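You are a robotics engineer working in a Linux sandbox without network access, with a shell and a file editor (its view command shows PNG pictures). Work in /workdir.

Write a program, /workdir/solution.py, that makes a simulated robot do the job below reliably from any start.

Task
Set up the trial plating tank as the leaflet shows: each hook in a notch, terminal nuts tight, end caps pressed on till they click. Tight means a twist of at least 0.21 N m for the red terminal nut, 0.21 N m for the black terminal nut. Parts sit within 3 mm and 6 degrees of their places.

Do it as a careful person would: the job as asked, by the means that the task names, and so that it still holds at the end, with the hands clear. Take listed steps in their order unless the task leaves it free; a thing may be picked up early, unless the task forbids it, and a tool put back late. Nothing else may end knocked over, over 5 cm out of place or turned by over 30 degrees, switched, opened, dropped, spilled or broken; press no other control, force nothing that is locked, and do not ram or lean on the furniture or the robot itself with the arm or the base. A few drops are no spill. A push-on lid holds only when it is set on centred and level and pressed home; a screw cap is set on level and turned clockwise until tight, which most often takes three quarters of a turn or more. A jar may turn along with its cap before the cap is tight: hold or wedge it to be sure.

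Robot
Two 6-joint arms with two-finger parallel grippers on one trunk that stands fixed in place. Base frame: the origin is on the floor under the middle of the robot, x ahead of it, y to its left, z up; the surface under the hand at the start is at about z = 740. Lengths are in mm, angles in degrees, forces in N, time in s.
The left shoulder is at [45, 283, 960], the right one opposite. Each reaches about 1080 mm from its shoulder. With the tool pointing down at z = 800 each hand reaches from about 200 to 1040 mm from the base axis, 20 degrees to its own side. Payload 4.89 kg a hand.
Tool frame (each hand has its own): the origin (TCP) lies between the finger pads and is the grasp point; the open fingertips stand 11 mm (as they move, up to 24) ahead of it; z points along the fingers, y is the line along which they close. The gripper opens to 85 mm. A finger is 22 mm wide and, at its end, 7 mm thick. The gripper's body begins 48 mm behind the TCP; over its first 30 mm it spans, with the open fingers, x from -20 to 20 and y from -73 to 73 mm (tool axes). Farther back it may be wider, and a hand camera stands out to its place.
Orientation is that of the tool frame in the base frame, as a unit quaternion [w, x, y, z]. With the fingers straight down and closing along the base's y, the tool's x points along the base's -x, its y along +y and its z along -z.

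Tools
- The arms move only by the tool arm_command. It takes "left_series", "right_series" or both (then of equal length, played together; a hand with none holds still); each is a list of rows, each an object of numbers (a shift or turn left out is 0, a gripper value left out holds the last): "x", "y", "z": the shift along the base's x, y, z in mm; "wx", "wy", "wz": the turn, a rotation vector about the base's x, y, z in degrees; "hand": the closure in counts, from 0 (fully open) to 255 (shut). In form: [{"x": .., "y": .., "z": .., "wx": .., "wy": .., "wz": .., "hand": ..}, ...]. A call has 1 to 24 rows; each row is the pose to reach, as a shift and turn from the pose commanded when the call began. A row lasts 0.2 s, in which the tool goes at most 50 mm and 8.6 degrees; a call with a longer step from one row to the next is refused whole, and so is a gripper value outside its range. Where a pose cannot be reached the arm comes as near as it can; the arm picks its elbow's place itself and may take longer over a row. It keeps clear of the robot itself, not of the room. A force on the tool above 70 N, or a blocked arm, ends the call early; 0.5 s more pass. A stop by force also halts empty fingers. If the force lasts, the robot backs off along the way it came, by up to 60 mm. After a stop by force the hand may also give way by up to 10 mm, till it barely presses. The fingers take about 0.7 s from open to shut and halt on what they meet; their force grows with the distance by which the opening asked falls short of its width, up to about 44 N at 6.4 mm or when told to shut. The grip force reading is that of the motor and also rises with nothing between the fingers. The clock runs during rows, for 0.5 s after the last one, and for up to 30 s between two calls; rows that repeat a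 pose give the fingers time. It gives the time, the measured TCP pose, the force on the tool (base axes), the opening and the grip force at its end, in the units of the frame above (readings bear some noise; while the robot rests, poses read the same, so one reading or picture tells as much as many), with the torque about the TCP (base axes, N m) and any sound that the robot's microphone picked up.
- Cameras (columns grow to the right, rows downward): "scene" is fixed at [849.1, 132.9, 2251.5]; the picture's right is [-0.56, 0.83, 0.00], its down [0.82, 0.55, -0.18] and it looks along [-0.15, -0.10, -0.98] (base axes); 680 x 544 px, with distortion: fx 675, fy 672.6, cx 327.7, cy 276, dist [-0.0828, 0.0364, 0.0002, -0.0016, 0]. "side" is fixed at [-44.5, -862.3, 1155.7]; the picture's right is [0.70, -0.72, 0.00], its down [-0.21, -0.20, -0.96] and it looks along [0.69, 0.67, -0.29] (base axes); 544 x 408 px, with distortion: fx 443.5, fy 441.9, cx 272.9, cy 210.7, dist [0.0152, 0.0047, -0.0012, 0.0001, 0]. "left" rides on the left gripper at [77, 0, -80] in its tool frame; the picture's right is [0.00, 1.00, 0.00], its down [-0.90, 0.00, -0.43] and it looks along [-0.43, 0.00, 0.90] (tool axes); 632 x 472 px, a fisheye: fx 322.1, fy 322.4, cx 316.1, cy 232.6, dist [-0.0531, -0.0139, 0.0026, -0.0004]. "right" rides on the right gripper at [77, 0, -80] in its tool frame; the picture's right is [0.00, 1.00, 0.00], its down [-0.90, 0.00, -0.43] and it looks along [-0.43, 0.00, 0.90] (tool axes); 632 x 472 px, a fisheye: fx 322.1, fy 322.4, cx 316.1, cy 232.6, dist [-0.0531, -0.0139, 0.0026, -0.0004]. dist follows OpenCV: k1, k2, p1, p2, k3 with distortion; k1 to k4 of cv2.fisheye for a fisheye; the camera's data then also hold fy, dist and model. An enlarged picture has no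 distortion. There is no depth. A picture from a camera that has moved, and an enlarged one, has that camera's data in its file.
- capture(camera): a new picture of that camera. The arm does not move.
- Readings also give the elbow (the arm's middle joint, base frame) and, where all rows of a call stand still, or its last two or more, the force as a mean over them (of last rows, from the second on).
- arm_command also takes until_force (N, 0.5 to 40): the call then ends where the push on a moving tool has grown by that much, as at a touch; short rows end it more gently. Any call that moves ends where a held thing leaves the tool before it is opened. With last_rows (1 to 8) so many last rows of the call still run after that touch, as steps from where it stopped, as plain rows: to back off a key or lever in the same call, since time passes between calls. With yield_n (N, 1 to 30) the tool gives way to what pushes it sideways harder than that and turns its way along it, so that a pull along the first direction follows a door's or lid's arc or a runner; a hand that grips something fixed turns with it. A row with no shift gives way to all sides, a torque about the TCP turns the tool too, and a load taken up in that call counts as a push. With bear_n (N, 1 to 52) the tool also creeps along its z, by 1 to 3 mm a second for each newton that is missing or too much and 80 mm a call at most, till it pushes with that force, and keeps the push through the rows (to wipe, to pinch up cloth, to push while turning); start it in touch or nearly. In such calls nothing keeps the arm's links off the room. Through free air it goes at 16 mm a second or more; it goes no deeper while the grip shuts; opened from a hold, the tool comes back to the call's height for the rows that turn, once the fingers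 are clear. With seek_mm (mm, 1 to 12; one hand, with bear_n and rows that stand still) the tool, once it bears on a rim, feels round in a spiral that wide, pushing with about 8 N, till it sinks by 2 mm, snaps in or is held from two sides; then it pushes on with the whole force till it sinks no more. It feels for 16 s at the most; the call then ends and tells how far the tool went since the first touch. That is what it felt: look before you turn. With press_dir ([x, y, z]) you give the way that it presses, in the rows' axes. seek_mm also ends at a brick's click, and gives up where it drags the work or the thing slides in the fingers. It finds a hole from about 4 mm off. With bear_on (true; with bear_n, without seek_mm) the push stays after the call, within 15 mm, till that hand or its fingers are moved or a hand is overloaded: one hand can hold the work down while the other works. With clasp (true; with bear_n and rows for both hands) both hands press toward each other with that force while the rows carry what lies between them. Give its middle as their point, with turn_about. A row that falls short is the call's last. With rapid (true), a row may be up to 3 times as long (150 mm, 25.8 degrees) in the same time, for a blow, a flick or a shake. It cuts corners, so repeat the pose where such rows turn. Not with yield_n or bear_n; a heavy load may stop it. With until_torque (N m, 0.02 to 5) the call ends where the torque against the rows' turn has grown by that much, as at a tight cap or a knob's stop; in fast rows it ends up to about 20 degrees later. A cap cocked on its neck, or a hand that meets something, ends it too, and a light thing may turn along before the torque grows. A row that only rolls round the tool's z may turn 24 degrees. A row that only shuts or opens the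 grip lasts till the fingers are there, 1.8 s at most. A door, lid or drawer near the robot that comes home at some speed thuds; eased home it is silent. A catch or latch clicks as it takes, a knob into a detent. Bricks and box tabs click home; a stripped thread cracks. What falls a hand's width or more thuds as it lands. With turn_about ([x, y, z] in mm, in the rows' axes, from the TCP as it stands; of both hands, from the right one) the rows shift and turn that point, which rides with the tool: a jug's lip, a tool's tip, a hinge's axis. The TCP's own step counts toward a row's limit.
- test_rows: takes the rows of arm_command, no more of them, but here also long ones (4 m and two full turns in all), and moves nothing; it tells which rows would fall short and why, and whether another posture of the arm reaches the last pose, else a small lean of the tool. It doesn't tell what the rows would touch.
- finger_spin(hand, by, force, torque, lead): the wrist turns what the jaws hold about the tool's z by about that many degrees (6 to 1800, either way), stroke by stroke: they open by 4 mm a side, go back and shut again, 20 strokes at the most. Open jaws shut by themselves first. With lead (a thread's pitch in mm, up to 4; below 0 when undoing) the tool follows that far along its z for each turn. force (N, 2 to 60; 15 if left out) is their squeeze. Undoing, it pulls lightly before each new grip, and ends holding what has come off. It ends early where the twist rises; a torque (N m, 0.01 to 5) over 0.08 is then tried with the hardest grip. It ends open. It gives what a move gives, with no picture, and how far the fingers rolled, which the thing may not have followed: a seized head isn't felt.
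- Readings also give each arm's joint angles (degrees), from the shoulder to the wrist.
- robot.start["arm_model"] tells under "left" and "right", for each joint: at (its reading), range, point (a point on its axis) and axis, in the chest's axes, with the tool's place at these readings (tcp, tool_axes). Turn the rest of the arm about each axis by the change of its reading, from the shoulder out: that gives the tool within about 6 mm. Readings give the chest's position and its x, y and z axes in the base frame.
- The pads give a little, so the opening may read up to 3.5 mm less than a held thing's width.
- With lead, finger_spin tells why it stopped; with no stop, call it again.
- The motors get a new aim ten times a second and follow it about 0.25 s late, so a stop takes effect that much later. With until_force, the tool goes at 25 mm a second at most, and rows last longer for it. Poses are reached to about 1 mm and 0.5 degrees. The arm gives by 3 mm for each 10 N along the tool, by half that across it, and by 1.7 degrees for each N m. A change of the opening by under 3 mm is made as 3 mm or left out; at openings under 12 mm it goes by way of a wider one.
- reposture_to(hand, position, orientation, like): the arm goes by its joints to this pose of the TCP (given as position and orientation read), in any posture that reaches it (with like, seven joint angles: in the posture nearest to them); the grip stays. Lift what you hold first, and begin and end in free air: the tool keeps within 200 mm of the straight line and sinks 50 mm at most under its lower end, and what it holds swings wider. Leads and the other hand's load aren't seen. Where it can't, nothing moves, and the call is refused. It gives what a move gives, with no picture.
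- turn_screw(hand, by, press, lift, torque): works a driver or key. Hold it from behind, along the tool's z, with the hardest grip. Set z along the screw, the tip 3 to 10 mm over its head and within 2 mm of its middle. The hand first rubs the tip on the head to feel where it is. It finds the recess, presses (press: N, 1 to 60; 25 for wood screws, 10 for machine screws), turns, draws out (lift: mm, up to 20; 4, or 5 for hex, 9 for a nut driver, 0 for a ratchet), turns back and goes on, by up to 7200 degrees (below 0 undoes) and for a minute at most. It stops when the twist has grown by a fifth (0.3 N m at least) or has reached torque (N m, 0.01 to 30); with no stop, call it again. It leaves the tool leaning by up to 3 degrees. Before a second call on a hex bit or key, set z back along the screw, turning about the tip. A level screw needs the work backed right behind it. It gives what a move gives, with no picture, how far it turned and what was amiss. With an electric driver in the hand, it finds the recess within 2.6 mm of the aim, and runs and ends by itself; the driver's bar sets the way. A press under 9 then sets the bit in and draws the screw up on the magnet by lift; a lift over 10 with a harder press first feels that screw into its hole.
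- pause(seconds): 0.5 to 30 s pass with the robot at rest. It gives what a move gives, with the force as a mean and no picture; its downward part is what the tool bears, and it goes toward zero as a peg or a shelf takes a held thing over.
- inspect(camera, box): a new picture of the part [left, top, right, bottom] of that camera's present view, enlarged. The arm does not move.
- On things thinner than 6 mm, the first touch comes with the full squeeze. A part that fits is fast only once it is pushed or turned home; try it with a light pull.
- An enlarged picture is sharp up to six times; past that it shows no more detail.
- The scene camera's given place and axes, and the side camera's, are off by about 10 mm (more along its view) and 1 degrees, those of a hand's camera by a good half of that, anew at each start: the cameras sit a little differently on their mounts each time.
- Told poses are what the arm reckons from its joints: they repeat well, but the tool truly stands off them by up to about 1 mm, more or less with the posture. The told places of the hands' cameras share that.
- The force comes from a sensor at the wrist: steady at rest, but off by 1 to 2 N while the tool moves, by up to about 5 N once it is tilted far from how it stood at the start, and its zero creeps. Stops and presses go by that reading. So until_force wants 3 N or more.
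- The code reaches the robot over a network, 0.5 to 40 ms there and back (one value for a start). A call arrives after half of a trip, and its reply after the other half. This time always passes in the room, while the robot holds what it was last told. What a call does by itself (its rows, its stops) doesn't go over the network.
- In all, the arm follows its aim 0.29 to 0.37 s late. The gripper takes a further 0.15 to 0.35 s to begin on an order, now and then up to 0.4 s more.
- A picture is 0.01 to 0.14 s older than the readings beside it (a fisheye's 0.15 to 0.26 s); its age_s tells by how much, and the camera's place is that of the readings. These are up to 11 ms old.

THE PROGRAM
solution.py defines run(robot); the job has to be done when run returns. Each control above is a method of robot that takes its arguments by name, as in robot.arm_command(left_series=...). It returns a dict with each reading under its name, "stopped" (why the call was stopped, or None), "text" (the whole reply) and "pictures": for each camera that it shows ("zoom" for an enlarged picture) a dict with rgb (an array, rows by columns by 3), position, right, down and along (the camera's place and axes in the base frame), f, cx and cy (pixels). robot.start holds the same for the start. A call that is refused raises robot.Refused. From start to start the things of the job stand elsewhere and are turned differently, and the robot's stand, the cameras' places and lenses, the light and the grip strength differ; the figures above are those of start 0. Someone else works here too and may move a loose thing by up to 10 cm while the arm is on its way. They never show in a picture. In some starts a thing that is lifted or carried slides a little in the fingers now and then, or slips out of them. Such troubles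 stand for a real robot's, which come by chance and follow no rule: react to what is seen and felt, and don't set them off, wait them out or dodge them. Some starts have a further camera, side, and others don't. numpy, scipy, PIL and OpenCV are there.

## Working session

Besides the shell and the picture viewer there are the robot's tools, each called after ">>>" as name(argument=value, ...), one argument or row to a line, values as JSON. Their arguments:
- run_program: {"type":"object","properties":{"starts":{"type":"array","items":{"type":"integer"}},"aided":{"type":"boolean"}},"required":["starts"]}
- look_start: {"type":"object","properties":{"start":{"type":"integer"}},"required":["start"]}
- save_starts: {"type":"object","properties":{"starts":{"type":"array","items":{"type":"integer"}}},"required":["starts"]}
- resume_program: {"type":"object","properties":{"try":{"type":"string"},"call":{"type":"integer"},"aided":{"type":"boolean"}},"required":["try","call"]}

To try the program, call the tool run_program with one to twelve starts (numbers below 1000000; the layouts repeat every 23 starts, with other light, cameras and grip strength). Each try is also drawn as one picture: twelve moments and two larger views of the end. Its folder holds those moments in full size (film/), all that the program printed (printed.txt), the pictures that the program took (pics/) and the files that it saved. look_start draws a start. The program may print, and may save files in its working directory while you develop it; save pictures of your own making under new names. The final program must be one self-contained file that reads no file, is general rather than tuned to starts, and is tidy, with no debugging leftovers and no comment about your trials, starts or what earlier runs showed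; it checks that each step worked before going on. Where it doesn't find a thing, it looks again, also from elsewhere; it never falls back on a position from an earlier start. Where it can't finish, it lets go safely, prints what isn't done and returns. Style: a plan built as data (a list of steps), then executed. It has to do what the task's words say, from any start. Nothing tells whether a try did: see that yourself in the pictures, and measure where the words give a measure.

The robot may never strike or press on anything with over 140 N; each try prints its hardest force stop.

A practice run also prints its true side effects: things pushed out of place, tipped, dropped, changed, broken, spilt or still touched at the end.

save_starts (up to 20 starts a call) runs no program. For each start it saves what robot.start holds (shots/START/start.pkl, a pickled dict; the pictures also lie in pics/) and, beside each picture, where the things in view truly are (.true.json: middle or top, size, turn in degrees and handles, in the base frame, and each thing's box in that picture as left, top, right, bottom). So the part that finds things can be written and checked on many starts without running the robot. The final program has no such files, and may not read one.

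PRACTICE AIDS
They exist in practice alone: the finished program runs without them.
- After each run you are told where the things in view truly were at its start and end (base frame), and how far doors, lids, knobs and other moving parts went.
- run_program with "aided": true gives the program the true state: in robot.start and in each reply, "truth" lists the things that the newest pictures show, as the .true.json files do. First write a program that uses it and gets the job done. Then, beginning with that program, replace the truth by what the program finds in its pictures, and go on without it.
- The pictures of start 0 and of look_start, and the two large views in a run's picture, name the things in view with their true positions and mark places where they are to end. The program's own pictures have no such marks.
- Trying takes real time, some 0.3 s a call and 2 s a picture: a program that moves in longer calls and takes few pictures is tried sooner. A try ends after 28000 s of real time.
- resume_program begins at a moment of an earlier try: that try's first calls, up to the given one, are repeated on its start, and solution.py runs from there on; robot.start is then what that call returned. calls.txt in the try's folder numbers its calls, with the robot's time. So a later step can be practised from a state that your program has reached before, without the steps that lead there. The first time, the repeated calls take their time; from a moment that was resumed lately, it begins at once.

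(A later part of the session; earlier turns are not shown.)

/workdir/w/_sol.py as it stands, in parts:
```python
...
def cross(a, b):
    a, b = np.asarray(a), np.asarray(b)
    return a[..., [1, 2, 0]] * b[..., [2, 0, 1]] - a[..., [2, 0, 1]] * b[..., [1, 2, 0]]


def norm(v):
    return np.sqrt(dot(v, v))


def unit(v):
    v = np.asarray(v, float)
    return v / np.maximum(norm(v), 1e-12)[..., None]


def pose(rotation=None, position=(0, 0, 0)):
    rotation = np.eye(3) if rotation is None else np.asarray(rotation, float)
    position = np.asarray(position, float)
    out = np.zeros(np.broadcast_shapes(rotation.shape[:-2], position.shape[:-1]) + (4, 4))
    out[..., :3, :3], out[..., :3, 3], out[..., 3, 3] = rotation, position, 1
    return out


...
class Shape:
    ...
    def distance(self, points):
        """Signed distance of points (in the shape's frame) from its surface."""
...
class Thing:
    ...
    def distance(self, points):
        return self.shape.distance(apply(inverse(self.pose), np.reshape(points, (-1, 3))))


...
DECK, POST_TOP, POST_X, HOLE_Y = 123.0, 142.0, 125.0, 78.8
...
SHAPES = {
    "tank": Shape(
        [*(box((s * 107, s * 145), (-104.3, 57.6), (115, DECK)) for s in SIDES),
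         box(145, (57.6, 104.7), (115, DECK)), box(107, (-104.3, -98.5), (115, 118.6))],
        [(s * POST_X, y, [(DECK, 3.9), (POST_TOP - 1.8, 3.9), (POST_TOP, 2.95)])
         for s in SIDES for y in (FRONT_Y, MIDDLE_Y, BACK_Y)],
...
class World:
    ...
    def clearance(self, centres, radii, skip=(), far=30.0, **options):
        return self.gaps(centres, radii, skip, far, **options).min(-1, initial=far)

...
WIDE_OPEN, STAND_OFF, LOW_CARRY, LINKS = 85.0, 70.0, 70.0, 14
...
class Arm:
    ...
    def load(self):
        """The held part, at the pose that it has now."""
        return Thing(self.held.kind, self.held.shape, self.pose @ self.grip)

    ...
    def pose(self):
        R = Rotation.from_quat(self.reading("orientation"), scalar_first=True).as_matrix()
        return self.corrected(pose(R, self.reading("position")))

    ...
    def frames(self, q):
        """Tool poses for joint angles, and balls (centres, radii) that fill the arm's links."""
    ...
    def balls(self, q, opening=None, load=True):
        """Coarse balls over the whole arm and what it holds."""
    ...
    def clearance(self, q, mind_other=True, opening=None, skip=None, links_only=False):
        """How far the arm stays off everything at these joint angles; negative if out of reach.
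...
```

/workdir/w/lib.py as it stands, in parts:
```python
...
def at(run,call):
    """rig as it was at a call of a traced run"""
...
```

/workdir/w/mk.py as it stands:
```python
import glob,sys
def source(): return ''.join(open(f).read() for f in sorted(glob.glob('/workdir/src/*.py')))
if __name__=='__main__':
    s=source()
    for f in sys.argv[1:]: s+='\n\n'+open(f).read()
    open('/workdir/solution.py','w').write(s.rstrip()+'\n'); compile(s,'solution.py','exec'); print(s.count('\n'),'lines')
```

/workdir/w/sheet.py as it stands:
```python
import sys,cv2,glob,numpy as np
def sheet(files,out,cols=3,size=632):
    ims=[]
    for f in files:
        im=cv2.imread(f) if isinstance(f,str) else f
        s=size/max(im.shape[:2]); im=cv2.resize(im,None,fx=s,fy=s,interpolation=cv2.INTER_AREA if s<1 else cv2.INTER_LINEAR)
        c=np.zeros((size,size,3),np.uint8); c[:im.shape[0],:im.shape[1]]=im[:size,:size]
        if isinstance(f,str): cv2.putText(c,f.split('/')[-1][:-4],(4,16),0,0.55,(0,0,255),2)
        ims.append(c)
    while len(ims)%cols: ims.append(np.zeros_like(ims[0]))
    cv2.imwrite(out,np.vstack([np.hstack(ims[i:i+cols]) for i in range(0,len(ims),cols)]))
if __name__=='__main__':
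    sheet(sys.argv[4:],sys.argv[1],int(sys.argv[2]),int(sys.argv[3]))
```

```bash
cd /workdir; export OMP_NUM_THREADS=1 OPENBLAS_NUM_THREADS=1; python3 w/tr.py '032_start102' 8 8 -v | cut -c1-250 | head -50; cat w/calls.py | head -20
```

```text
032_start102 
#8@1498
 c676 > pick pick red nut r c7.9 w27 tip[-1,0,15] rel30 tilt30 at[888,-118,739] | sight True 0.58 [0.3,-0.0,0.0] n33
 c688 > confirm <red nut [888,-119,750] z[-0.0,-0.0,1.0] s0.61> | = confirm True
 c697 ! pick the fingers did not get hold of the red nut
 c697 > pick pick red nut r c8.9 w27 tip[-1,0,15] rel30 tilt30 at[887,-119,740] | sight True 0.60 [0.5,-0.1,0.1] n34
 c707 > confirm <red nut [888,-119,751] z[0.02,0.03,1.0] s0.62> | = confirm True
 c716 ! pick the fingers did not get hold of the red nut
 c716 > pick pick red nut r c10.1 w27 tip[-1,0,15] rel30 tilt29 at[888,-118,740] | sight True 0.58 [0.1,0.2,0.1] n35
 c726 > confirm <red nut [888,-118,751] z[0.01,-0.01,1.0] s0.63> | = confirm True
 c735 ! pick the fingers did not get hold of the red nut
 c735 > pick pick red nut r c12.3 w27 tip[-1,0,15] rel30 tilt30 at[888,-118,740] | sight True 0.59 [0.2,0.2,0.1] n36
 c745 > confirm <red nut [888,-118,751] z[0.0,-0.01,1.0] s0.62> | = confirm True
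 c754 ! pick the fingers did not get hold of the red nut
 c754 > relocate <tank [628,-142,810] z[0.0,-0.0,1.0] s0.71>
 c769 > relocate <rack [774,-468,797] z[0.0,-0.0,1.0] s0.66>
 c784 > confirm <panel [727,-416,747] z[-0.89,-0.44,0.14] s0.64> False | = confirm True
 c794 > confirm <panel [790,-295,744] z[-0.95,0.22,0.23] s0.68> False | = confirm True
 c803 > confirm <panel [919,-481,744] z[0.87,0.44,0.22] s0.64> False | = confirm True
 c812 > confirm <anode [754,-461,750] z[0.95,0.1,0.29] s0.62> False | = confirm True
 c822 > confirm <anode [589,-481,744] z[0.88,-0.43,0.22] s0.77> False | = confirm True
 c831 > confirm <anode [854,-392,750] z[-0.92,0.27,0.3] s0.73> False | = confirm True
 c841 > confirm <red nut [888,-118,751] z[0.01,0.01,1.0] s0.62> False | = confirm True
 c851 > confirm <cap [497,-336,749] z[-0.0,0.02,1.0] s0.64> False | = confirm True
 c861 > confirm <cap [488,-402,749] z[0.01,0.01,1.0] s0.65> False | = confirm True
 c870 > confirm <cap [858,-223,748] z[0.03,0.02,1.0] s0.62> False | = confirm True
 c879 > comb [747.32,-98.05,872.11] 110
 c897 > pick pick red nut r c9.3 w30 tip[-3,-1,5] rel23 tilt23 at[888,-118,739] | sight True 0.57 [-0.1,0.1,0.1] n37 | shut 28.10 | LOAD right 0.00 28 <red nut [888,-118,789] z[0.01,-0.01,1.0] s0.00>
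 c912 > search red nut [887.87,-117.77,788.71]
 c912 > comb [887.87,-117.77,753.49] 140
 c952 > comb [628.14,-145.3,761.48] 125 arr n7 | = find [<anode [822,-600,797] z[0.0,0.07,1.0] s0.64>]
 c1086 > comb [717.63,-136.52,753.49] 85 arr
 c1104 > comb [598.22,-190.67,753.49] 85 arr
 c1123 > comb [502.12,-198.25,753.49] 85 arr
 c1141 > comb [662.53,-745.83,753.49] 85 arr
 c1160 > comb [709.43,-280.66,753.49] 85 arr
 c1180 > comb [769.93,-123.71,753.49] 85 arr
 c1199 > comb [1023.25,-402.77,753.49] 85 arr
 c1218 > comb [522.33,-744.61,753.49] 85 arr
 c1236 > comb [646.01,-448.18,753.49] 85 arr
 c1255 > comb [831.46,-554.18,753.49] 85 arr
 c1274 > comb [512.39,-415.31,753.49] 85 arr
 c1292 > comb [618.63,-93.92,753.49] 85 arr
 c1311 > comb [754.58,1.28,753.49] 85 arr
 c1330 > comb [926.97,-276.35,753.49] 85 arr
 c1348 > look_again red nut []
 c1348 > search red nut [627.78,-142.71,810.48]
 c1348 > comb [627.78,-142.71,753.49] 140
 c1387 > comb [628.14,-145.3,761.48] 125 arr n7 | = find [<red nut [908,-95,753] z[0.52,0.85,-0.05] s0.51>]
 c1530 > confirm <red nut [908,-95,753] z[0.52,0.85,-0.05] s0.51> | = confirm True
"""calls.py RUN from to: readings per call"""
import sys,glob,pickle,numpy as np
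np.set_printoptions(precision=1,suppress=True,linewidth=200)
from scipy.spatial.transform import Rotation
d=glob.glob('/workdir/runs/'+sys.argv[1])[0]; f=open(d+'/snaps.pkl','rb'); a,b=int(sys.argv[2]),int(sys.argv[3]); hands=sys.argv[4:] or ['right','left']
while True:
    try: s=pickle.load(f)
    except EOFError: break
    if a<=s['call']<=b:
        r=s['readings']
        print(s['call'],s['name'][:5],s['opts'],*[f"{h[0]}{np.array(r[h+'_position'])} z{(Rotation.from_quat(r[h+'_orientation'],scalar_first=True).as_matrix()[:,2]*100).round().astype(int)} o{r[h+'_opening']} F{np.array(r[h+'_ft_force'])} q{np.array(r[h+'_joint angles']).round().astype(int)}" for h in hands],(r['stopped'] or '')[:60],r.get('heard') or '')
```

```bash
cd /workdir; export OMP_NUM_THREADS=1 OPENBLAS_NUM_THREADS=1; python3 w/calls.py 032_start102 676 690 right | cut -c1-230;  python3 w/calls.py 032_start102 897 913 right | cut -c1-230; python3 w/tr.py '032_start102' 8 8 -v | cut -c1-250 | tail -n +51 | head -20
```

```text
676 arm_c {'until_force': 12} r[ 508.6 -186.3  976.5] z[  -1    1 -100] o40.3 F[-1.2 -0.6 -0.4] q[ 12   5   0 110 114  90   0]  
677 arm_c {} r[ 508.5 -186.7  976.3] z[  -1    1 -100] o40.3 F[-1.4 -0.7 -0.7] q[ 12   5   0 110 114  90   0]  
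678 arm_c {} r[ 508.6 -186.8  976.2] z[  -1    1 -100] o40.3 F[-1.1 -0.3 -0.5] q[ 12   5   0 110 114  90   0]  
679 arm_c {} r[ 508.6 -186.8  976.2] z[  -1    1 -100] o40.3 F[-1.4 -0.6 -0.6] q[ 12   5   0 110 114  90   0]  
680 arm_c {} r[850.4 -88.9 835.8] z[ 39 -31 -87] o40.3 F[-1.6  0.2  0.2] q[  21   56    0   62  134  115 -125]  
681 pause {'seconds': 0.5} r[850.3 -89.  836. ] z[ 39 -31 -87] o40.3 F[-1.4  0.1  0.1] q[  21   56    0   62  134  115 -125]  
683 arm_c {} r[850.7 -89.  835. ] z[ 39 -31 -87] o40.3 F[-1.3 -0.2  0.3] q[  21   56    0   62  135  115 -125]  
684 arm_c {} r[849.9 -88.3 834.7] z[ 39 -31 -87] o40.3 F[-1.3  0.2  0.2] q[  21   56    0   62  135  115 -124]  
685 arm_c {} r[850.6 -88.7 836.1] z[ 39 -31 -87] o40.3 F[-1.6  0.3 -0.4] q[  21   56    0   62  134  115 -125]  
686 arm_c {'until_force': 8} r[ 877.5 -108.5  779. ] z[ 40 -31 -86] o40.3 F[-1.2  0.   0.1] q[  19   62    0   59  139  115 -127]  
687 arm_c {'until_force': 4} r[ 878.  -107.2  777.6] z[ 40 -30 -87] o40.3 F[-1.1  0.5  0.1] q[  19   62    0   58  139  114 -127]  
688 arm_c {'until_force': 15} r[850.4 -93.4 827.9] z[ 39 -31 -87] o40.3 F[-0.9  0.2 -0.3] q[  20   56    0   62  135  115 -125]  
689 arm_c {} r[859.  -67.6 877.8] z[ 16 -32 -93] o40.3 F[-1.  -0.2 -0.2] q[  21   62    0   36  100  111 -120]  
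690 pause {'seconds': 0.5} r[859.1 -67.6 877.4] z[ 16 -32 -93] o40.3 F[-0.7  0.  -0.6] q[  21   62    0   36  100  111 -120]  
898 arm_c {} r[ 649.1 -157.8  984.8] z[ 62  36 -69] o43.3 F[-1.  -0.2 -0.7] q[  5  15   0 122 180  72  43]  
899 arm_c {} r[ 792.1 -106.4  951.6] z[ 40  -2 -91] o43.3 F[-1.7 -0.3  0. ] q[  16   36    0   79  138   97 -118]  
900 arm_c {} r[ 850.7 -108.6  831.3] z[ 37  -8 -92] o43.3 F[-1.  -0.2 -0.2] q[  15   52    0   70  141  100 -140]  
901 pause {'seconds': 0.5} r[ 850.8 -108.8  830.8] z[ 38  -8 -92] o43.3 F[-1.6  0.   0.1] q[  15   52    0   70  142  100 -140]  
903 arm_c {} r[ 850.8 -108.7  830.8] z[ 38  -8 -92] o43.3 F[-1.6  0.   0.1] q[  15   52    0   70  142  100 -140]  
904 arm_c {} r[ 850.8 -108.7  830.8] z[ 37  -8 -92] o43.3 F[-1.4  0.  -0.2] q[  15   52    0   70  141  100 -139]  
905 arm_c {} r[ 849.9 -109.2  830.9] z[ 38  -8 -92] o43.3 F[-1.2 -0.2 -0.4] q[  15   52    0   70  142  100 -140]  
906 arm_c {'until_force': 8} r[ 876.8 -113.5  766.6] z[ 37  -8 -92] o43.7 F[-2.7  0.4  2.8] q[  14   60    0   64  144  100 -140]  
907 arm_c {} r[ 876.7 -113.6  766.7] z[ 37  -8 -92] o43.3 F[-1.3  0.   0.9] q[  14   60    0   65  144  100 -140]  
908 arm_c {} r[ 876.6 -113.6  768.1] z[ 38  -8 -92] o28.1 F[-1.   0.2  2.8] q[  14   59    0   65  144  100 -140]  
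909 arm_c {'until_force': 12} r[ 876.3 -113.5  806.3] z[ 38  -8 -92] o0.0 F[-1.1 -0.3 -0.5] q[  14   56    0   64  141  100 -140] stopped in row 9 (right hand): the held thing left the tool; 
910 pause {'seconds': 0.5} r[ 876.3 -113.5  806.3] z[ 37  -8 -92] o0.0 F[-1.1 -0.1 -0.5] q[  14   56    0   64  141  100 -140]  
911 arm_c {'until_force': 12} r[ 850.4 -107.5  870.7] z[ 37  -8 -92] o0.0 F[-1.  -0.1 -0.9] q[  16   49    0   68  137  100 -139]  
912 arm_c {} r[ 850.4 -107.4  870.8] z[ 37  -8 -92] o85.1 F[-1.2  0.  -0.7] q[  16   49    0   68  137  100 -139]  
913 arm_c {} r[ 812.5 -226.1  921.8] z[ 52  38 -77] o85.1 F[-1.8 -0.1  0. ] q[ -3  35   0  96 164  66 -18]  
 c1540 > slide slide tank r c16.7 w38 tip[-126,1,113] rel0 tilt0 at[568,-152,740] narrow
 c1553 > relocate <tank [574,-151,810] z[0.0,-0.0,1.0] s0.71>
 c1568 > pick pick red nut r c12.1 w30 tip[3,-9,10] rel96 tilt23 at[903,-104,753] | sight True 0.52 [0.2,0.2,-0.5] n38 | shut 22.90 | gauge 2 0.18 0.32 [0.0,0.0,0.0,0.0,0.0,0.0] n39
 c1584 > put_down rest red nut r c9.1 w23 tip[3,-8,11] rel96 tilt9 at[461,106,754] | touch 4 7.48
 c1590 > confirm <red nut [471,100,755] z[0.82,-0.57,0.0] s0.64>
 c1605 > comb [470.96,100.06,753.49] 110 None n5 | = find [<red nut [471,97,753] z[0.99,-0.16,-0.0] s0.58>] | = confirm False
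 c1623 > pick pick red nut l c5.4 w27 tip[0,-5,19] rel135 tilt45 at[460,99,753] | sight True 0.51 [0.5,0.0,0.1] n40 | LOAD left 0.00 27.20 <red nut [471,98,793] z[0.99,-0.15,-0.0] s0.00>
 c1638 > search red nut [471.13,98.08,793.25]
 c1638 > comb [471.13,98.08,753.49] 140 | = find [<red nut [478,122,753] z[0.54,0.84,0.0] s0.57>]
 c1656 > pick pick red nut l c5.3 w27 tip[0,-5,19] rel135 tilt45 at[472,113,753] | sight True 0.53 [-0.3,0.3,0.4] n41 | LOAD left 0.00 27.20 <red nut [478,122,823] z[0.54,0.84,-0.0] s0.00>
 c1671 > search red nut [477.62,122.3,822.95]
 c1671 > comb [477.62,122.3,753.49] 140 | = find [<red nut [454,87,751] z[-0.0,0.0,1.0] s0.56>]
 c1689 > pick pick red nut r c0.8 w27 tip[0,0,7] rel0 tilt0 at[454,87,740] | sight True 0.59 [0.5,-0.2,0.1] n42 | unshifted True 0.57 28.10 n43
 c1703 > seat seat red nut r c0.0 w27 tip[-1,0,6] rel0 tilt0 at[692,-107,872] | align 0.72 [0.7,0.3] [[0.0,0.3]] | gauge 2 0.55 0.55 [-0.3,0.1,-0.2,0.1,0.5,0.0] n44 | align 0.73 [0.6,0.6] [[-0.1,0.1]] | shows_seated True 0.68 [0.9,-0.6,0.1,0.2,-0.0,-
```

```bash
cd /workdir/w; export OMP_NUM_THREADS=1 OPENBLAS_NUM_THREADS=1
cat > q37.py <<'E'
from lib import *
d=glob.glob('/workdir/runs/032_start102')[0]; f=open(d+'/snaps.pkl','rb')
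while True:
    s=pickle.load(f)
    if s['call'] in (686,687): print(s['readings'].get('text','')[:900]); print(s['readings']['right_elbow'],s['readings']['right_joint angles'],s['readings']['left_position'])
    if s['call']>687: break
for call in (686,687,705,724,743):
    rig=at('032_start102',call); arm=rig.arms[0]; w=rig.world
    q=arm.angles; print(call,q, arm.pose[:3,3], arm.clearance(q[None]))
    c,r=arm.balls(q[None]); 
    for t in w.things:
        g=t.distance(c[0])-r
        k=g[:LINKS].argmin()
        if g[:LINKS].min()<50: print('  link',t.kind,t.middle,k,c[0,k],r[k],g[k])
        k=g[LINKS:].argmin()+LINKS
        if g[LINKS:].min()<20: print('  hand',t.kind,t.middle,k,c[0,k],r[k],g[k])
print(rig.robot.start['arm_model']['right']['range'])
E
python3 q37.py
```

```text
[413.9, -291.8, 1158.1] [18.8, 62.3, 0.0, 58.7, 138.9, 115.1, -126.8] [399.7, 560.5, 1130.5]

[414.1, -293.0, 1156.9] [18.7, 62.3, 0.0, 58.5, 138.6, 114.4, -127.2] [399.9, 561.3, 1130.0]
686 [  18.84   62.1    58.95  139.04  115.13 -126.7 ] [ 877.45 -108.73  779.13] [3.07]
  link tank [ 627.88 -142.38  810.49] 7 [ 733.23 -190.2   956.61] 56.0 23.826377868652344
  hand tank [ 627.88 -142.38  810.49] 22 [ 810.29 -133.14  842.21] 20.0 18.557941436767578
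  hand shelf [1111.3  -169.5  1488.46] 31 [885.38 -38.4  842.97] 20.0 5.367868423461914
  hand leaflet [ 996.03 -170.04  968.29] 31 [885.38 -38.4  842.97] 20.0 8.201868057250977
  hand red nut [ 887.92 -118.51  749.88] 17 [ 871.91 -136.15  767.31] 9.0 3.0735721588134766
  link thermometer [615.49 -64.77 820.21] 12 [663.19 -73.25 947.35] 46.0 31.62841796875
  link air pipe [684.62 -53.75 829.04] 12 [663.19 -73.25 947.35] 46.0 12.895179748535156
  link anode bar [ 639.65 -216.03  869.88] 7 [ 733.23 -190.2   956.61] 56.0 23.362030029296875
  link cathode bar [ 631.77 -166.66  869.96] 7 [ 733.23 -190.2   956.61] 56.0 29.656036376953125
  link anode bar [ 623.89 -117.28  870.03] 12 [663.19 -73.25 947.35] 46.0 30.52301788330078
  link red nut [ 763.1  -196.35  883.04] 7 [ 733.23 -190.2   956.61] 56.0 8.802391052246094
687 [  18.76   62.25   58.57  138.55  114.52 -127.04] [ 877.95 -107.43  777.73] [1.13]
  link tank [ 627.88 -142.38  810.49] 7 [ 734.82 -190.73  956.97] 56.0 23.627456665039062
  hand shelf [1111.3  -169.5  1488.46] 31 [885.99 -37.41 841.9 ] 20.0 4.559715270996094
  hand leaflet [ 996.03 -170.04  968.29] 31 [885.99 -37.41 841.9 ] 20.0 7.431371688842773
  hand red nut [ 887.92 -118.51  749.88] 17 [ 872.49 -134.82  765.81] 9.0 1.1264114379882812
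  link thermometer [615.49 -64.77 820.21] 12 [664.9  -73.69 947.83] 46.0 32.81745147705078
  link air pipe [684.62 -53.75 829.04] 12 [664.9  -73.69 947.83] 46.0 12.948833465576172
  link anode bar [ 639.65 -216.03  869.88] 7 [ 734.82 -190.73  956.97] 56.0 23.6812744140625
  link cathode bar [ 631.77 -166.66  869.96] 7 [ 734.82 -190.73  956.97] 56.0 30.28075408935547
  link anode bar [ 623.89 -117.28  870.03] 12 [664.9  -73.69 947.83] 46.0 30.572540283203125
  link red nut [ 763.1  -196.35  883.04] 7 [ 734.82 -190.73  956.97] 56.0 8.735801696777344
705 [  17.7    60.24   63.19  144.81  110.87 -142.76] [ 875.94 -110.03  780.73] [2.75]
  link tank [ 627.88 -142.38  810.49] 7 [ 723.03 -208.26  954.86] 56.0 26.710479736328125
  hand tank [ 627.88 -142.38  810.49] 53 [793.4  -77.12 854.89] 16.0 12.728759765625
  hand shelf [1111.3  -169.5  1488.46] 30 [883.26 -60.71 802.62] 20.0 14.796039581298828
  hand red nut [ 887.68 -118.99  750.91] 17 [ 876.86 -138.39  769.93] 9.0 2.751310348510742
  link thermometer [615.49 -64.77 820.21] 12 [655.89 -89.76 943.93] 46.0 28.12640380859375
  link air pipe [684.62 -53.75 829.04] 11 [682.5  -81.27 954.86] 50.0 15.253623962402344
  link anode bar [ 639.65 -216.03  869.88] 7 [ 723.03 -208.26  954.86] 56.0 21.513938903808594
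  link cathode bar [ 631.77 -166.66  869.96] 10 [ 704.79 -151.1   954.86] 46.0 31.42034912109375
  link anode bar [ 623.89 -117.28  870.03] 12 [655.89 -89.76 943.93] 46.0 22.67090606689453
  link red nut [ 763.1  -196.35  883.04] 7 [ 723.03 -208.26  954.86] 56.0 11.035888671875
724 [  17.31   60.05   63.51  145.55  109.77 -139.54] [ 877.93 -111.03  781.64] [2.25]
  link tank [ 627.88 -142.38  810.49] 7 [ 723.3  -213.1   955.35] 56.0 27.78559112548828
  hand tank [ 627.88 -142.38  810.49] 53 [795.71 -77.42 855.82] 16.0 14.958114624023438
  hand shelf [1111.3  -169.5  1488.46] 30 [887.22 -63.14 805.84] 20.0 9.694612503051758
  hand red nut [ 887.94 -118.35  751.01] 14 [ 869.92 -134.92  764.7 ] 9.0 2.2473716735839844
  link thermometer [615.49 -64.77 820.21] 12 [657.08 -94.12 944.12] 46.0 29.798797607421875
  link air pipe [684.62 -53.75 829.04] 11 [683.64 -85.84 955.35] 50.0 17.455894470214844
  link anode bar [ 639.65 -216.03  869.88] 7 [ 723.3  -213.1   955.35] 56.0 22.093856811523438
  link cathode bar [ 631.77 -166.66  869.96] 10 [ 705.45 -155.82  955.35] 46.0 31.918914794921875
  link anode bar [ 623.89 -117.28  870.03] 12 [657.08 -94.12 944.12] 46.0 22.042335510253906
  link red nut [ 763.1  -196.35  883.04] 7 [ 723.3  -213.1   955.35] 56.0 12.070846557617188
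743 [  17.29   59.61   64.92  147.52  109.62 -140.64] [ 875.73 -111.53  781.94] [3.9]
  link tank [ 627.88 -142.38  810.49] 7 [ 718.29 -215.02  952.73] 56.0 28.19739532470703
  hand tank [ 627.88 -142.38  810.49] 53 [792.07 -79.27 855.11] 16.0 11.07537841796875
  hand shelf [1111.3  -169.5  1488.46] 30 [883.9  -63.47 806.2 ] 20.0 12.11783218383789
  hand red nut [ 888.07 -118.49  750.67] 14 [ 868.33 -135.57  764.93] 9.0 3.895960807800293
  link thermometer [615.49 -64.77 820.21] 12 [652.32 -95.95 941.02] 46.0 25.83039093017578
  link air pipe [684.62 -53.75 829.04] 11 [678.69 -87.74 952.73] 50.0 16.151451110839844
  link anode bar [ 639.65 -216.03  869.88] 7 [ 718.29 -215.02  952.73] 56.0 19.537490844726562
  link cathode bar [ 631.77 -166.66  869.96] 10 [ 700.47 -157.73  952.73] 46.0 29.350738525390625
  link anode bar [ 623.89 -117.28  870.03] 12 [652.32 -95.95 941.02] 46.0 18.36663055419922
  hand anode bar [ 623.89 -117.28  870.03] 53 [792.07 -79.27 855.11] 16.0 19.859085083007812
  link red nut [ 763.1  -196.35  883.04] 7 [ 718.29 -215.02  952.73] 56.0 12.302925109863281
[[-170.0, 170.0], [-95.0, 112.0], [0.0, 0.0], [2.0, 164.0], [-66.0, 273.0], [-170.0, 170.0], [-175.0, 175.0]]
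```

```bash
cd /workdir/w; export OMP_NUM_THREADS=1 OPENBLAS_NUM_THREADS=1
cat > q37.py <<'E'
from lib import *
d=glob.glob('/workdir/runs/032_start102')[0]
for call in (686,687,705,724,743,906):
    rig=at('032_start102',call); arm=rig.arms[0]; w=rig.world
    q=arm.angles; T,c,r=arm.frames(q)
    elbow,kn=c[0],c[7]; f=unit(kn-elbow); inward=unit(c[10]-kn); up=np.cross(f,inward); up*=np.sign(up[2]); B=np.array([f,inward,up]); joint=c[11]; link=unit(c[13]-joint)
    print(call,'link in forearm frame',B@link)
    for t in w.things:
        if t.seat or t.kind=='tank':
            g=t.distance(c)-r
            if g.min()<35:
                sk=t.skin; k=g.argmin(); p=sk[norm(sk-c[k]).argmin()]; print('   ',t.kind,k,round(float(g.min()),1),B@(p-kn),p)
print(SHAPES['red nut'].bounds,POST_TOP,w.top, SHAPES['air pipe'].bounds)
E
python3 q37.py; ls ../runs/032_start102/ ../runs/032_start102/film
```

```text
686 link in forearm frame [0.66 0.   0.76]
    tank 7 23.8 [ 58.04 -14.79 -52.91] [ 759.24 -196.96  881.34]
    thermometer 12 31.6 [ -9.07 146.4  -98.62] [630.47 -70.57 876.8 ]
    air pipe 12 12.9 [ 27.21 144.37 -56.71] [681.   -55.48 893.99]
    anode bar 7 23.4 [ 42.4   -4.53 -66.98] [ 736.38 -193.92  877.36]
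    cathode bar 7 29.7 [ 47.72  31.73 -63.71] [ 730.58 -157.58  877.42]
    anode bar 12 30.5 [ 17.16 101.99 -81.98] [ 674.2  -102.58  877.53]
    red nut 7 8.8 [ 45.82  -6.78 -45.43] [ 750.4  -191.51  894.06]
687 link in forearm frame [0.66 0.   0.75]
    tank 7 23.6 [ 56.89 -13.75 -54.12] [ 759.24 -196.96  881.34]
    thermometer 12 32.8 [-10.61 147.33 -99.68] [630.47 -70.57 876.8 ]
    air pipe 12 12.9 [ 25.85 145.37 -57.91] [681.   -55.48 893.99]
    anode bar 7 23.7 [ 41.17  -3.52 -68.14] [ 736.38 -193.92  877.36]
    cathode bar 7 30.3 [ 46.46  32.75 -64.92] [ 730.58 -157.58  877.42]
    anode bar 12 30.6 [ 15.75 102.96 -83.11] [ 674.2  -102.58  877.53]
    red nut 7 8.7 [ 44.69  -5.74 -46.6 ] [ 750.4  -191.51  894.06]
705 link in forearm frame [ 0.58 -0.    0.82]
    tank 7 26.7 [ 72.16  -0.25 -40.45] [ 759.24 -196.96  881.34]
    thermometer 12 28.1 [  4.36 159.31 -90.67] [630.47 -70.57 876.8 ]
    air pipe 11 15.3 [ 42.58 154.79 -44.83] [686.29 -57.5  893.99]
    anode bar 7 21.5 [ 39.79  -0.63 -66.61] [ 719.89 -209.92  877.35]
    cathode bar 10 31.4 [ 40.89  63.09 -65.77] [ 701.83 -148.8   877.44]
    anode bar 12 22.7 [ 10.63 119.15 -85.64] [ 650.3  -106.39  877.53]
    red nut 7 11.0 [ 57.16   1.19 -35.13] [ 749.67 -198.51  894.05]
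724 link in forearm frame [ 0.57 -0.    0.82]
    tank 7 27.8 [ 73.51   4.72 -40.04] [ 759.24 -196.96  881.34]
    thermometer 12 29.8 [  4.92 163.7  -91.01] [630.47 -70.57 876.8 ]
    air pipe 11 17.5 [ 43.07 159.57 -45.07] [686.29 -57.5  893.99]
    anode bar 7 22.1 [ 41.2    4.06 -66.28] [ 719.89 -209.92  877.35]
    cathode bar 10 31.9 [ 41.15  61.25 -66.2 ] [ 702.87 -155.32  877.43]
    anode bar 12 22.0 [ 11.41 123.6  -85.82] [ 650.3  -106.39  877.53]
    red nut 7 12.1 [ 58.49   6.09 -34.77] [ 749.67 -198.51  894.05]
743 link in forearm frame [0.54 0.   0.84]
    tank 7 28.2 [ 77.1    5.08 -33.61] [ 759.24 -196.96  881.34]
    thermometer 12 25.8 [  3.85 159.06 -89.53] [625.61 -77.28 876.79]
    air pipe 11 16.2 [ 46.68 159.92 -39.19] [686.29 -57.5  893.99]
    anode bar 7 19.5 [ 45.24   4.4  -60.38] [ 719.89 -209.92  877.35]
    cathode bar 10 29.4 [ 45.17  61.59 -60.32] [ 702.87 -155.32  877.43]
    anode bar 12 18.4 [ 15.73 123.92 -80.45] [ 650.3  -106.39  877.53]
    red nut 7 12.3 [ 61.99   6.44 -28.58] [ 749.67 -198.51  894.05]
906 link in forearm frame [0.58 0.   0.81]
    anode bar 7 30.8 [ 44.12  37.38 -64.82] [ 719.76 -210.36  877.27]
    cathode bar 12 28.0 [ 14.99 104.27 -84.36] [ 669.03 -154.41  877.42]
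    anode bar 12 22.8 [ 28.73 139.63 -75.  ] [ 676.26 -116.    877.46]
    red nut 7 21.4 [ 65.72  28.55 -30.11] [ 758.12 -209.55  893.93]
[[-13.6 -13.6   0. ]
 [ 13.6  13.6  22. ]] 142.0 739.4939093183016 [[-12.  -12.  -98.5]
 [ 12.   12.   31.4]]
../runs/032_start102/:
calls.txt
film
film.png
log.json
n001_c444.jpg
n002_c453.jpg
n003_c458.jpg
n004_c469.jpg
n005_c474.jpg
n006_c482.jpg
n007_c488.jpg
n008_c499.jpg
n009_c504.jpg
n010_c513.jpg
n011_c518.jpg
n012_c529.jpg
n013_c534.jpg
n014_c542.jpg
n015_c548.jpg
n016_c557.jpg
n017_c562.jpg
n018_c570.jpg
n019_c575.jpg
n020_c584.jpg
n021_c589.jpg
n022_c598.jpg
n023_c603.jpg
n024_c612.jpg
n025_c618.jpg
n026_c627.jpg
n027_c633.jpg
n028_c633.jpg
n029_c648.jpg
n030_c656.jpg
n031_c663.jpg
n032_c663.jpg
n033_c682.jpg
n034_c701.jpg
n035_c720.jpg
n036_c739.jpg
n037_c902.jpg
n038_c1572.jpg
n039_c1584.jpg
n040_c1629.jpg
n041_c1661.jpg
n042_c1695.jpg
n043_c1703.jpg
n044_c1709.jpg
n045_c1709.jpg
n046_c1725.jpg
n047_c1733.jpg
n048_c1740.jpg
n049_c1740.jpg
n050_c1757.jpg
n051_c1765.jpg
n052_c1770.jpg
n053_c1770.jpg
n054_c1786.jpg
n055_c1794.jpg
n056_c1800.jpg
n057_c1800.jpg
n058_c1816.jpg
n059_c1824.jpg
n060_c1831.jpg
n061_c1867.jpg
n062_c1873.jpg
n063_c1879.jpg
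n064_c1884.jpg
n065_c1893.jpg
n066_c1898.jpg
n067_c1908.jpg
n068_c1914.jpg
n069_c1930.jpg
n070_c1935.jpg
n071_c1944.jpg
n072_c1949.jpg
n073_c1958.jpg
n074_c1964.jpg
n075_c1976.jpg
n076_c1999.jpg
n077_c2007.jpg
n078_c2013.jpg
n079_c2027.jpg
n080_c2032.jpg
n081_c2041.jpg
n082_c2046.jpg
n083_c2055.jpg
n084_c2061.jpg
n085_c2066.jpg
n086_c2075.jpg
n087_c2080.jpg
n088_c2088.jpg
n089_c2095.jpg
n090_c2110.jpg
n091_c2115.jpg
n092_c2129.jpg
n093_c2135.jpg
n094_c2145.jpg
n095_c2152.jpg
n096_c2167.jpg
n097_c2172.jpg
n098_c2181.jpg
n099_c2187.jpg
n100_c2197.jpg
n101_c2204.jpg
n102_c2220.jpg
n103_c2225.jpg
n104_c2233.jpg
n105_c2274.jpg
n106_c2274.jpg
n107_c2274.jpg
n108_c2274.jpg
n109_c2274.jpg
n110_c2274.jpg
n111_c2274.jpg
n112_c2274.jpg
n113_c2274.jpg
n114_c2274.jpg
pics
printed.txt
snaps.pkl
solution.py
state.pkl
survey.pkl
trace.txt

../runs/032_start102/film:
00_0s.png
01_69s.png
02_184s.png
03_369s.png
04_708s.png
05_985s.png
06_1573s.png
07_2151s.png
08_2787s.png
09_3264s.png
10_3812s.png
11_4353s.png
```

```bash
cd /workdir/w; export OMP_NUM_THREADS=1 OPENBLAS_NUM_THREADS=1; grep -E "^ *(68[5-8]|70[4-6])\b" ../runs/032_start102/calls.txt | cut -c1-400; cat ../runs/032_start102/printed.txt | tail -5; cat trace.py | head -60
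cat > q38.py <<'E'
import glob,pickle,numpy as np
Q=[]
for d in sorted(glob.glob('/workdir/runs/03[0-2]*')):
    f=open(d+'/snaps.pkl','rb')
    while True:
        try: s=pickle.load(f)
        except EOFError: break
        for h in('left','right'): Q.append(s['readings'][h+'_joint angles'])
Q=np.unique(np.round(Q),axis=0); print(len(Q))
k=(Q[:,4]>138)&(Q[:,5]>110); print(k.sum()); print(Q[k][np.argsort(Q[k,6])][::max(1,k.sum()//40)].astype(int))
E
python3 q38.py
```

```text
685 1514.9 s arm_command
686 1519.2 s arm_command
687 1520.8 s arm_command
688 1524.3 s arm_command
704 1543.1 s arm_command
705 1547.5 s arm_command
706 1549.4 s arm_command
The tank is set up.
3239 293 2291 601
# ---- dev tracing (never in the final program)
import json as _json, time as _time, pickle as _pickle, traceback as _tb
_LOG=dict(views=[]); _OUT=open('trace.txt','w'); _T0=_time.time(); _RIG=[]; _DEPTH=[0]; _TAG=['over']; _CALLS=[0]
def _fmt(v):
    if isinstance(v,Thing): return '<%s %s z%s s%.2f>'%(v.kind,np.round(v.middle).astype(int).tolist() if v.pose is not None else '',np.round(v.pose[:3,2],2).tolist(),v.score)
    if isinstance(v,Move): return _desc(v)
    if isinstance(v,Arm): return v.name
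    if isinstance(v,np.ndarray): return str(np.round(v[:3,3],1).tolist()) if v.shape==(4,4) else str(np.round(v,2).tolist()) if v.size<7 else 'arr'
    if isinstance(v,(list,tuple)): return '['+' '.join(map(_fmt,v))+']' if len(v)<8 and not any(isinstance(x,View) for x in v) else 'n%d'%len(v)
    if isinstance(v,(float,np.floating)): return '%.2f'%v
    if isinstance(v,(str,int,bool,np.bool_,type(None))): return str(v)
    return getattr(v,'label',type(v).__name__)
def trace(*a):
    _OUT.write('%4d c%d %s%s\n'%(_RIG[0].readings['time_s'] if _RIG else 0,_CALLS[0],' '*_DEPTH[0],' '.join(map(_fmt,a)))); _OUT.flush()
def _wrap(cls,name,before=True):
    f=getattr(cls,name)
    def g(self,*a,**k):
        if before: trace('>',name,*a)
        _DEPTH[0]+=1
        try: r=f(self,*a,**k)
        except Setback as e: _DEPTH[0]-=1; trace('!',name,str(e)); raise
        _DEPTH[0]-=1
        if r is not None and (before or len(r)): trace('=',name,r)
        return r
    setattr(cls,name,g)
_pic=Arm.picture
def _picture(self,*a,**k):
    v=_pic(self,*a,**k); _CALLS[0]+=1
    _LOG['views'].append(dict(hand=self.name,tag='over' if not a else 'close',pos=self.reading('position').tolist(),opening=self.opening,call=_CALLS[0])); return v
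Arm.picture=_picture
_call=Rig.call
def _rcall(self,name,**k):
    if not _RIG: _RIG.append(self)
    r=_call(self,name,**k); _CALLS[0]+=1
    if r['stopped'] and 'until_force' not in k: trace('STOPPED',name,str(r['stopped']))
    return r
Rig.call=_rcall
def dump(rig,name='state'):
    _json.dump(_LOG,open('log.json','w'))
    _pickle.dump(dict(things=[(t.kind,t.pose,t.score,getattr(t.seat,'label',None)) for t in rig.world.things],top=rig.world.top,cal=[(a.mount,a.zeros) for a in rig.arms],cast=[a.cast for a in rig.arms],by=rig.world.bystanders.data,clutter=None if rig.world.clutter is None else rig.world.clutter.data),open(name+'.pkl','wb'))
for _n in ('confirm','comb','search'): _wrap(Scout,_n)
_wrap(Finder,'find',False)

def _desc(m):
    if not m.action: return 'NONE'
    h=m.hold; tip=h[:3,3]+h[:3,2]*finger_reach(m.width)
    return f"{m.action} {m.part.kind} {m.arm.name[0]} c{m.cost:.1f} w{m.width:.0f} tip{tip.round().astype(int).tolist()} rel{tilt_of(h):.0f} tilt{tilt_of(m.pose@h):.0f} at{m.pose[:3,3].round().astype(int).tolist()}"+(f" drop{m.drop}" if m.drop else '')+(' narrow' if m.gape<GAPE else '')
_NOTES=[0]
def note(view,items):
    im=view.rgb[:,:,::-1].copy()
    for k,(shape,T) in enumerate(items):
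        p,_=visible_edges(shape,T,view)
        for q in view.project(apply(T,p))[0]: cv2.circle(im,tuple((q*16).astype(int)),14,[(255,0,255),(0,255,0)][k%2],-1,cv2.LINE_AA,4)
    _NOTES[0]+=1; cv2.imwrite('n%03d_c%d.jpg'%(_NOTES[0],_CALLS[0]),im); trace('note',_NOTES[0])
def _key(start): return '%d_%d_%d'%(start['left_position'][0]*10,start['right_position'][1]*10,start['pictures']['scene']['position'][0]*10)
def surveyed(robot):
    import os
    rig=Rig(robot); scout=Scout(rig); f='/workdir/cache/%s.pkl'%_key(robot.start); _RIG.append(rig)
    if os.path.exists(f):
        S=_pickle.load(open(f,'rb'))
20873
444
[[  11   26    0   98  142  137 -166]
 [  47   69    0   70  190  128 -153]
 [  50   60    0   83  193  130 -150]
 [  48   44    0  104  182  120 -143]
 [  52   36    0  107  176  123 -140]
 [  30   26    0  122  145  140 -138]
 [  -2   47    0   76  144  111 -137]
 [  37   13    0  124  186  120 -133]
 [  41   41    0  132  206  139 -130]
 [   2   47    0  117  194  136 -126]
 [  46   77    0   22  144  113 -110]
 [  30   22    0  124  150  118 -101]
 [  41    9    0  125  144  147  -87]
 [  40   37    0  116  145  134  -79]
 [   5   34    0  111  176  117  -65]
 [  14    4    0  122  152  122  -56]
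 [  14   26    0  114  155  134  -48]
 [  21   18    0  140  165  134  -39]
 [  37   22    0  126  159  129  -30]
 [  17   44    0   79  140  114  -19]
 [  51   22    0  118  140  131  -11]
 [  42   17    0  114  163  118   -5]
 [  52   58    0   62  148  122    5]
 [  44    9    0  134  148  120   10]
 [  56   28    0  103  143  113   15]
 [  36   54    0   94  187  113   26]
 [  40   56    0   87  182  115   29]
 [  29   38    0   84  157  121   36]
 [   4   17    0  142  192  112   42]
 [  39   26    0  101  147  112   46]
 [  49   28    0   90  153  111   49]
 [  53   16    0  120  143  112   54]
 [  55   14    0  119  139  113   56]
 [  28   28    0  105  154  123   67]
 [  19   24    0  141  203  115   87]
 [  19   31    0   95  140  112  100]
 [  37   -5    0  134  182  113  111]
 [   4   27    0  120  167  117  121]
 [ -18   31    0  117  181  113  130]
 [  23   12    0  127  144  119  145]
 [  50   29    0  117  147  139  160]]
```

View /workdir/runs/032_start102/film/06_1573s.png

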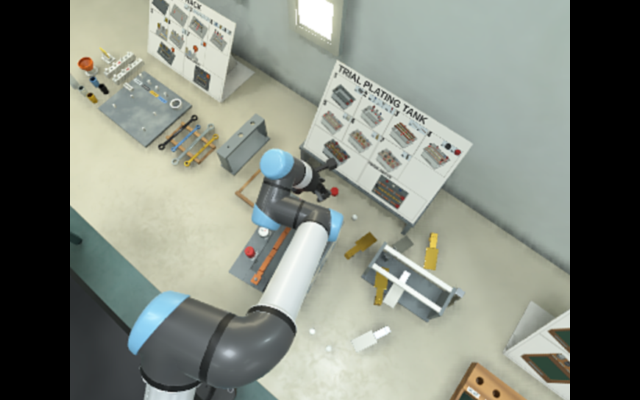

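```bash
cd /workdir; cp solution.py /tmp/solution_traced.py; cat > solution.py <<'E'
import numpy as np
from scipy.spatial.transform import Rotation
def run(robot):
    r=robot.start; z=Rotation.from_quat(r['right_orientation'],scalar_first=True).as_matrix()[:,2]
    print(r['right_position'])
    rows=[dict(zip('xyz',(z*d).tolist())) for d in np.arange(4,74,4)]
    print(robot.test_rows(right_series=rows)['text'])
    r=robot.arm_command(right_series=rows,until_force=8); print(r['text'])
    print(robot.pause(seconds=1)['text'])
    for box in ([200,100,400,300],):
        robot.capture(camera='scene')
    r=robot.arm_command(right_series=[dict(zip('xyz',(z*-d).tolist())) for d in (20,40,60)]); print(r['text'])
E
```

```text
(no output)
```

>>> resume_program(
  try="032_start102",
  call=685,
)

```text
start 102: the program ran to its end; ended at 1522 s after 5 calls; force stops 0; side effects: none; picture: runs/033_start102/film.png
truly, at the start (base frame, mm): trial tank middle [628.0, -142.0, 811.0], turned 9.0 degrees; anode bar middle [764.0, 34.0, 761.0], turned 0.0 degrees; nickel anode middle [822.0, -599.0, 797.0], turned -180.0 degrees; nickel anode middle [854.0, -391.0, 750.0], turned -106.0 degrees; cathode bar middle [837.0, 124.0, 761.0], turned 6.0 degrees; brass test panel middle [790.0, -294.0, 744.0], turned -103.0 degrees; brass test panel middle [727.0, -415.0, 747.0], turned -64.0 degrees; brass test panel middle [919.0, -481.0, 744.0], turned 117.0 degrees; anode bar middle [764.0, 76.0, 761.0], turned 0.0 degrees; nickel anode middle [590.0, -481.0, 745.0], turned 64.0 degrees; nickel anode middle [754.0, -460.0, 750.0], turned 96.0 degrees; immersion heater middle [879.0, 221.0, 820.0], turned -90.0 degrees; stem thermometer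 middle [913.0, 301.0, 750.0], turned 160.0 degrees; air pipe middle [821.0, 221.0, 817.0], turned -90.0 degrees; red terminal nut middle [888.0, -118.0, 751.0], turned 2.0 degrees; end cap middle [858.0, -223.0, 749.0], turned 76.0 degrees
truly, at the end (base frame, mm): trial tank middle [628.0, -142.0, 811.0], turned 9.0 degrees; anode bar middle [625.0, -118.0, 870.0], turned 9.0 degrees; nickel anode middle [822.0, -599.0, 797.0], turned -180.0 degrees; nickel anode middle [854.0, -391.0, 750.0], turned -106.0 degrees; cathode bar middle [632.0, -167.0, 870.0], turned 9.0 degrees; brass test panel middle [790.0, -294.0, 744.0], turned -103.0 degrees; brass test panel middle [727.0, -415.0, 747.0], turned -64.0 degrees; brass test panel middle [919.0, -481.0, 744.0], turned 117.0 degrees; anode bar middle [640.0, -216.0, 870.0], turned 9.0 degrees; nickel anode middle [590.0, -481.0, 745.0], turned 64.0 degrees; nickel anode middle [754.0, -460.0, 750.0], turned 96.0 degrees; immersion heater middle [546.0, -75.0, 833.0], turned 9.0 degrees; stem thermometer middle [616.0, -64.0, 822.0], turned -166.0 degrees; air pipe middle [685.0, -54.0, 830.0], turned -127.0 degrees; red terminal nut middle [888.0, -118.0, 751.0], turned 2.0 degrees; end cap middle [858.0, -223.0, 749.0], turned 76.0 degrees
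, 560.6, 1130.3]
left_orientation: [0.0, 0.001, 1.0, -0.001]
left_ft_force: [0.7, -0.4, -1.3]
left_wrist_torque: [0.05, 0.1, 0.01]
left_opening: 23.7
left_grasp_force: 0.0
left_joint angles: [-43.8, -20.4, 0.0, 108.4, 87.9, 90.0, -43.8]
left_elbow: [-42.1, 312.1, 1358.1]
right_position: [878.9, -109.1, 777.7]
right_orientation: [0.085, 0.912, -0.318, 0.244]
right_ft_force: [-1.1, 0.4, 0.3]
right_wrist_torque: [-0.04, -0.15, 0.03]
right_opening: 40.3
right_grasp_force: 0.1
right_joint angles: [18.6, 62.5, 0.0, 58.1, 138.0, 114.8, -126.8]
right_elbow: [414.9, -293.0, 1155.8]
right joints allow a turn about the tool's z of: [300.0, -40.0]
the right forearm leant on something, up to 19 N
chest position: [-0.7, 0.0, 960.0]
chest axes: [[1.0, 0.0, 0.0007], [0.0, 1.0, -0.0001], [-0.0007, 0.0001, 1.0]]
time_s: 1520.7
left_position: [400.1, 560.7, 1130.2]
left_orientation: [0.0, 0.001, 1.0, -0.001]
left_ft_force: [1.0, -0.4, -1.1]
left_mean force: [0.71, -0.3, -1.25]
left_wrist_torque: [0.06, 0.15, 0.01]
left_opening: 23.7
left_grasp_force: 0.0
left_joint angles: [-43.8, -20.4, 0.0, 108.4, 87.9, 90.0, -43.8]
left_elbow: [-42.1, 312.1, 1358.1]
right_position: [879.0, -109.1, 777.9]
right_orientation: [0.085, 0.912, -0.317, 0.246]
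right_ft_force: [-1.3, 0.2, 0.2]
right_mean force: [-1.14, 0.3, 0.34]
right_wrist_torque: [-0.01, -0.15, 0.04]
right_opening: 40.3
right_grasp_force: 0.1
right_joint angles: [18.6, 62.5, 0.0, 58.1, 138.1, 114.8, -126.9]
right_elbow: [414.9, -293.0, 1155.8]
the right forearm leant on something, up to 19 N
chest position: [-0.6, 0.1, 960.0]
chest axes: [[1.0, 0.0, 0.0006], [0.0, 1.0, -0.0002], [-0.0006, 0.0002, 1.0]]
time_s: 1521.9
left_position: [400.5, 560.6, 1130.1]
left_orientation: [-0.001, 0.001, 1.0, -0.001]
left_ft_force: [0.5, -0.3, -1.1]
left_wrist_torque: [0.04, 0.08, 0.01]
left_opening: 23.7
left_grasp_force: 0.0
left_joint angles: [-43.8, -20.4, 0.0, 108.4, 87.9, 90.0, -43.8]
left_elbow: [-42.1, 312.1, 1358.1]
right_position: [854.9, -92.3, 825.7]
right_orientation: [0.086, 0.913, -0.317, 0.243]
right_ft_force: [-0.9, 0.6, -0.6]
right_wrist_torque: [-0.08, -0.18, -0.01]
right_opening: 40.3
right_grasp_force: 0.1
right_joint angles: [20.4, 56.9, 0.0, 61.3, 134.6, 115.3, -125.0]
right_elbow: [391.0, -289.9, 1192.2]
right joints allow a turn about the tool's z of: [300.0, -50.0]
the right forearm leant on something, up to 18 N
chest position: [-0.2, -0.1, 960.0]
chest axes: [[1.0, 0.0, 0.0001], [0.0, 1.0, 0.0], [-0.0001, 0.0, 1.0]]
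```

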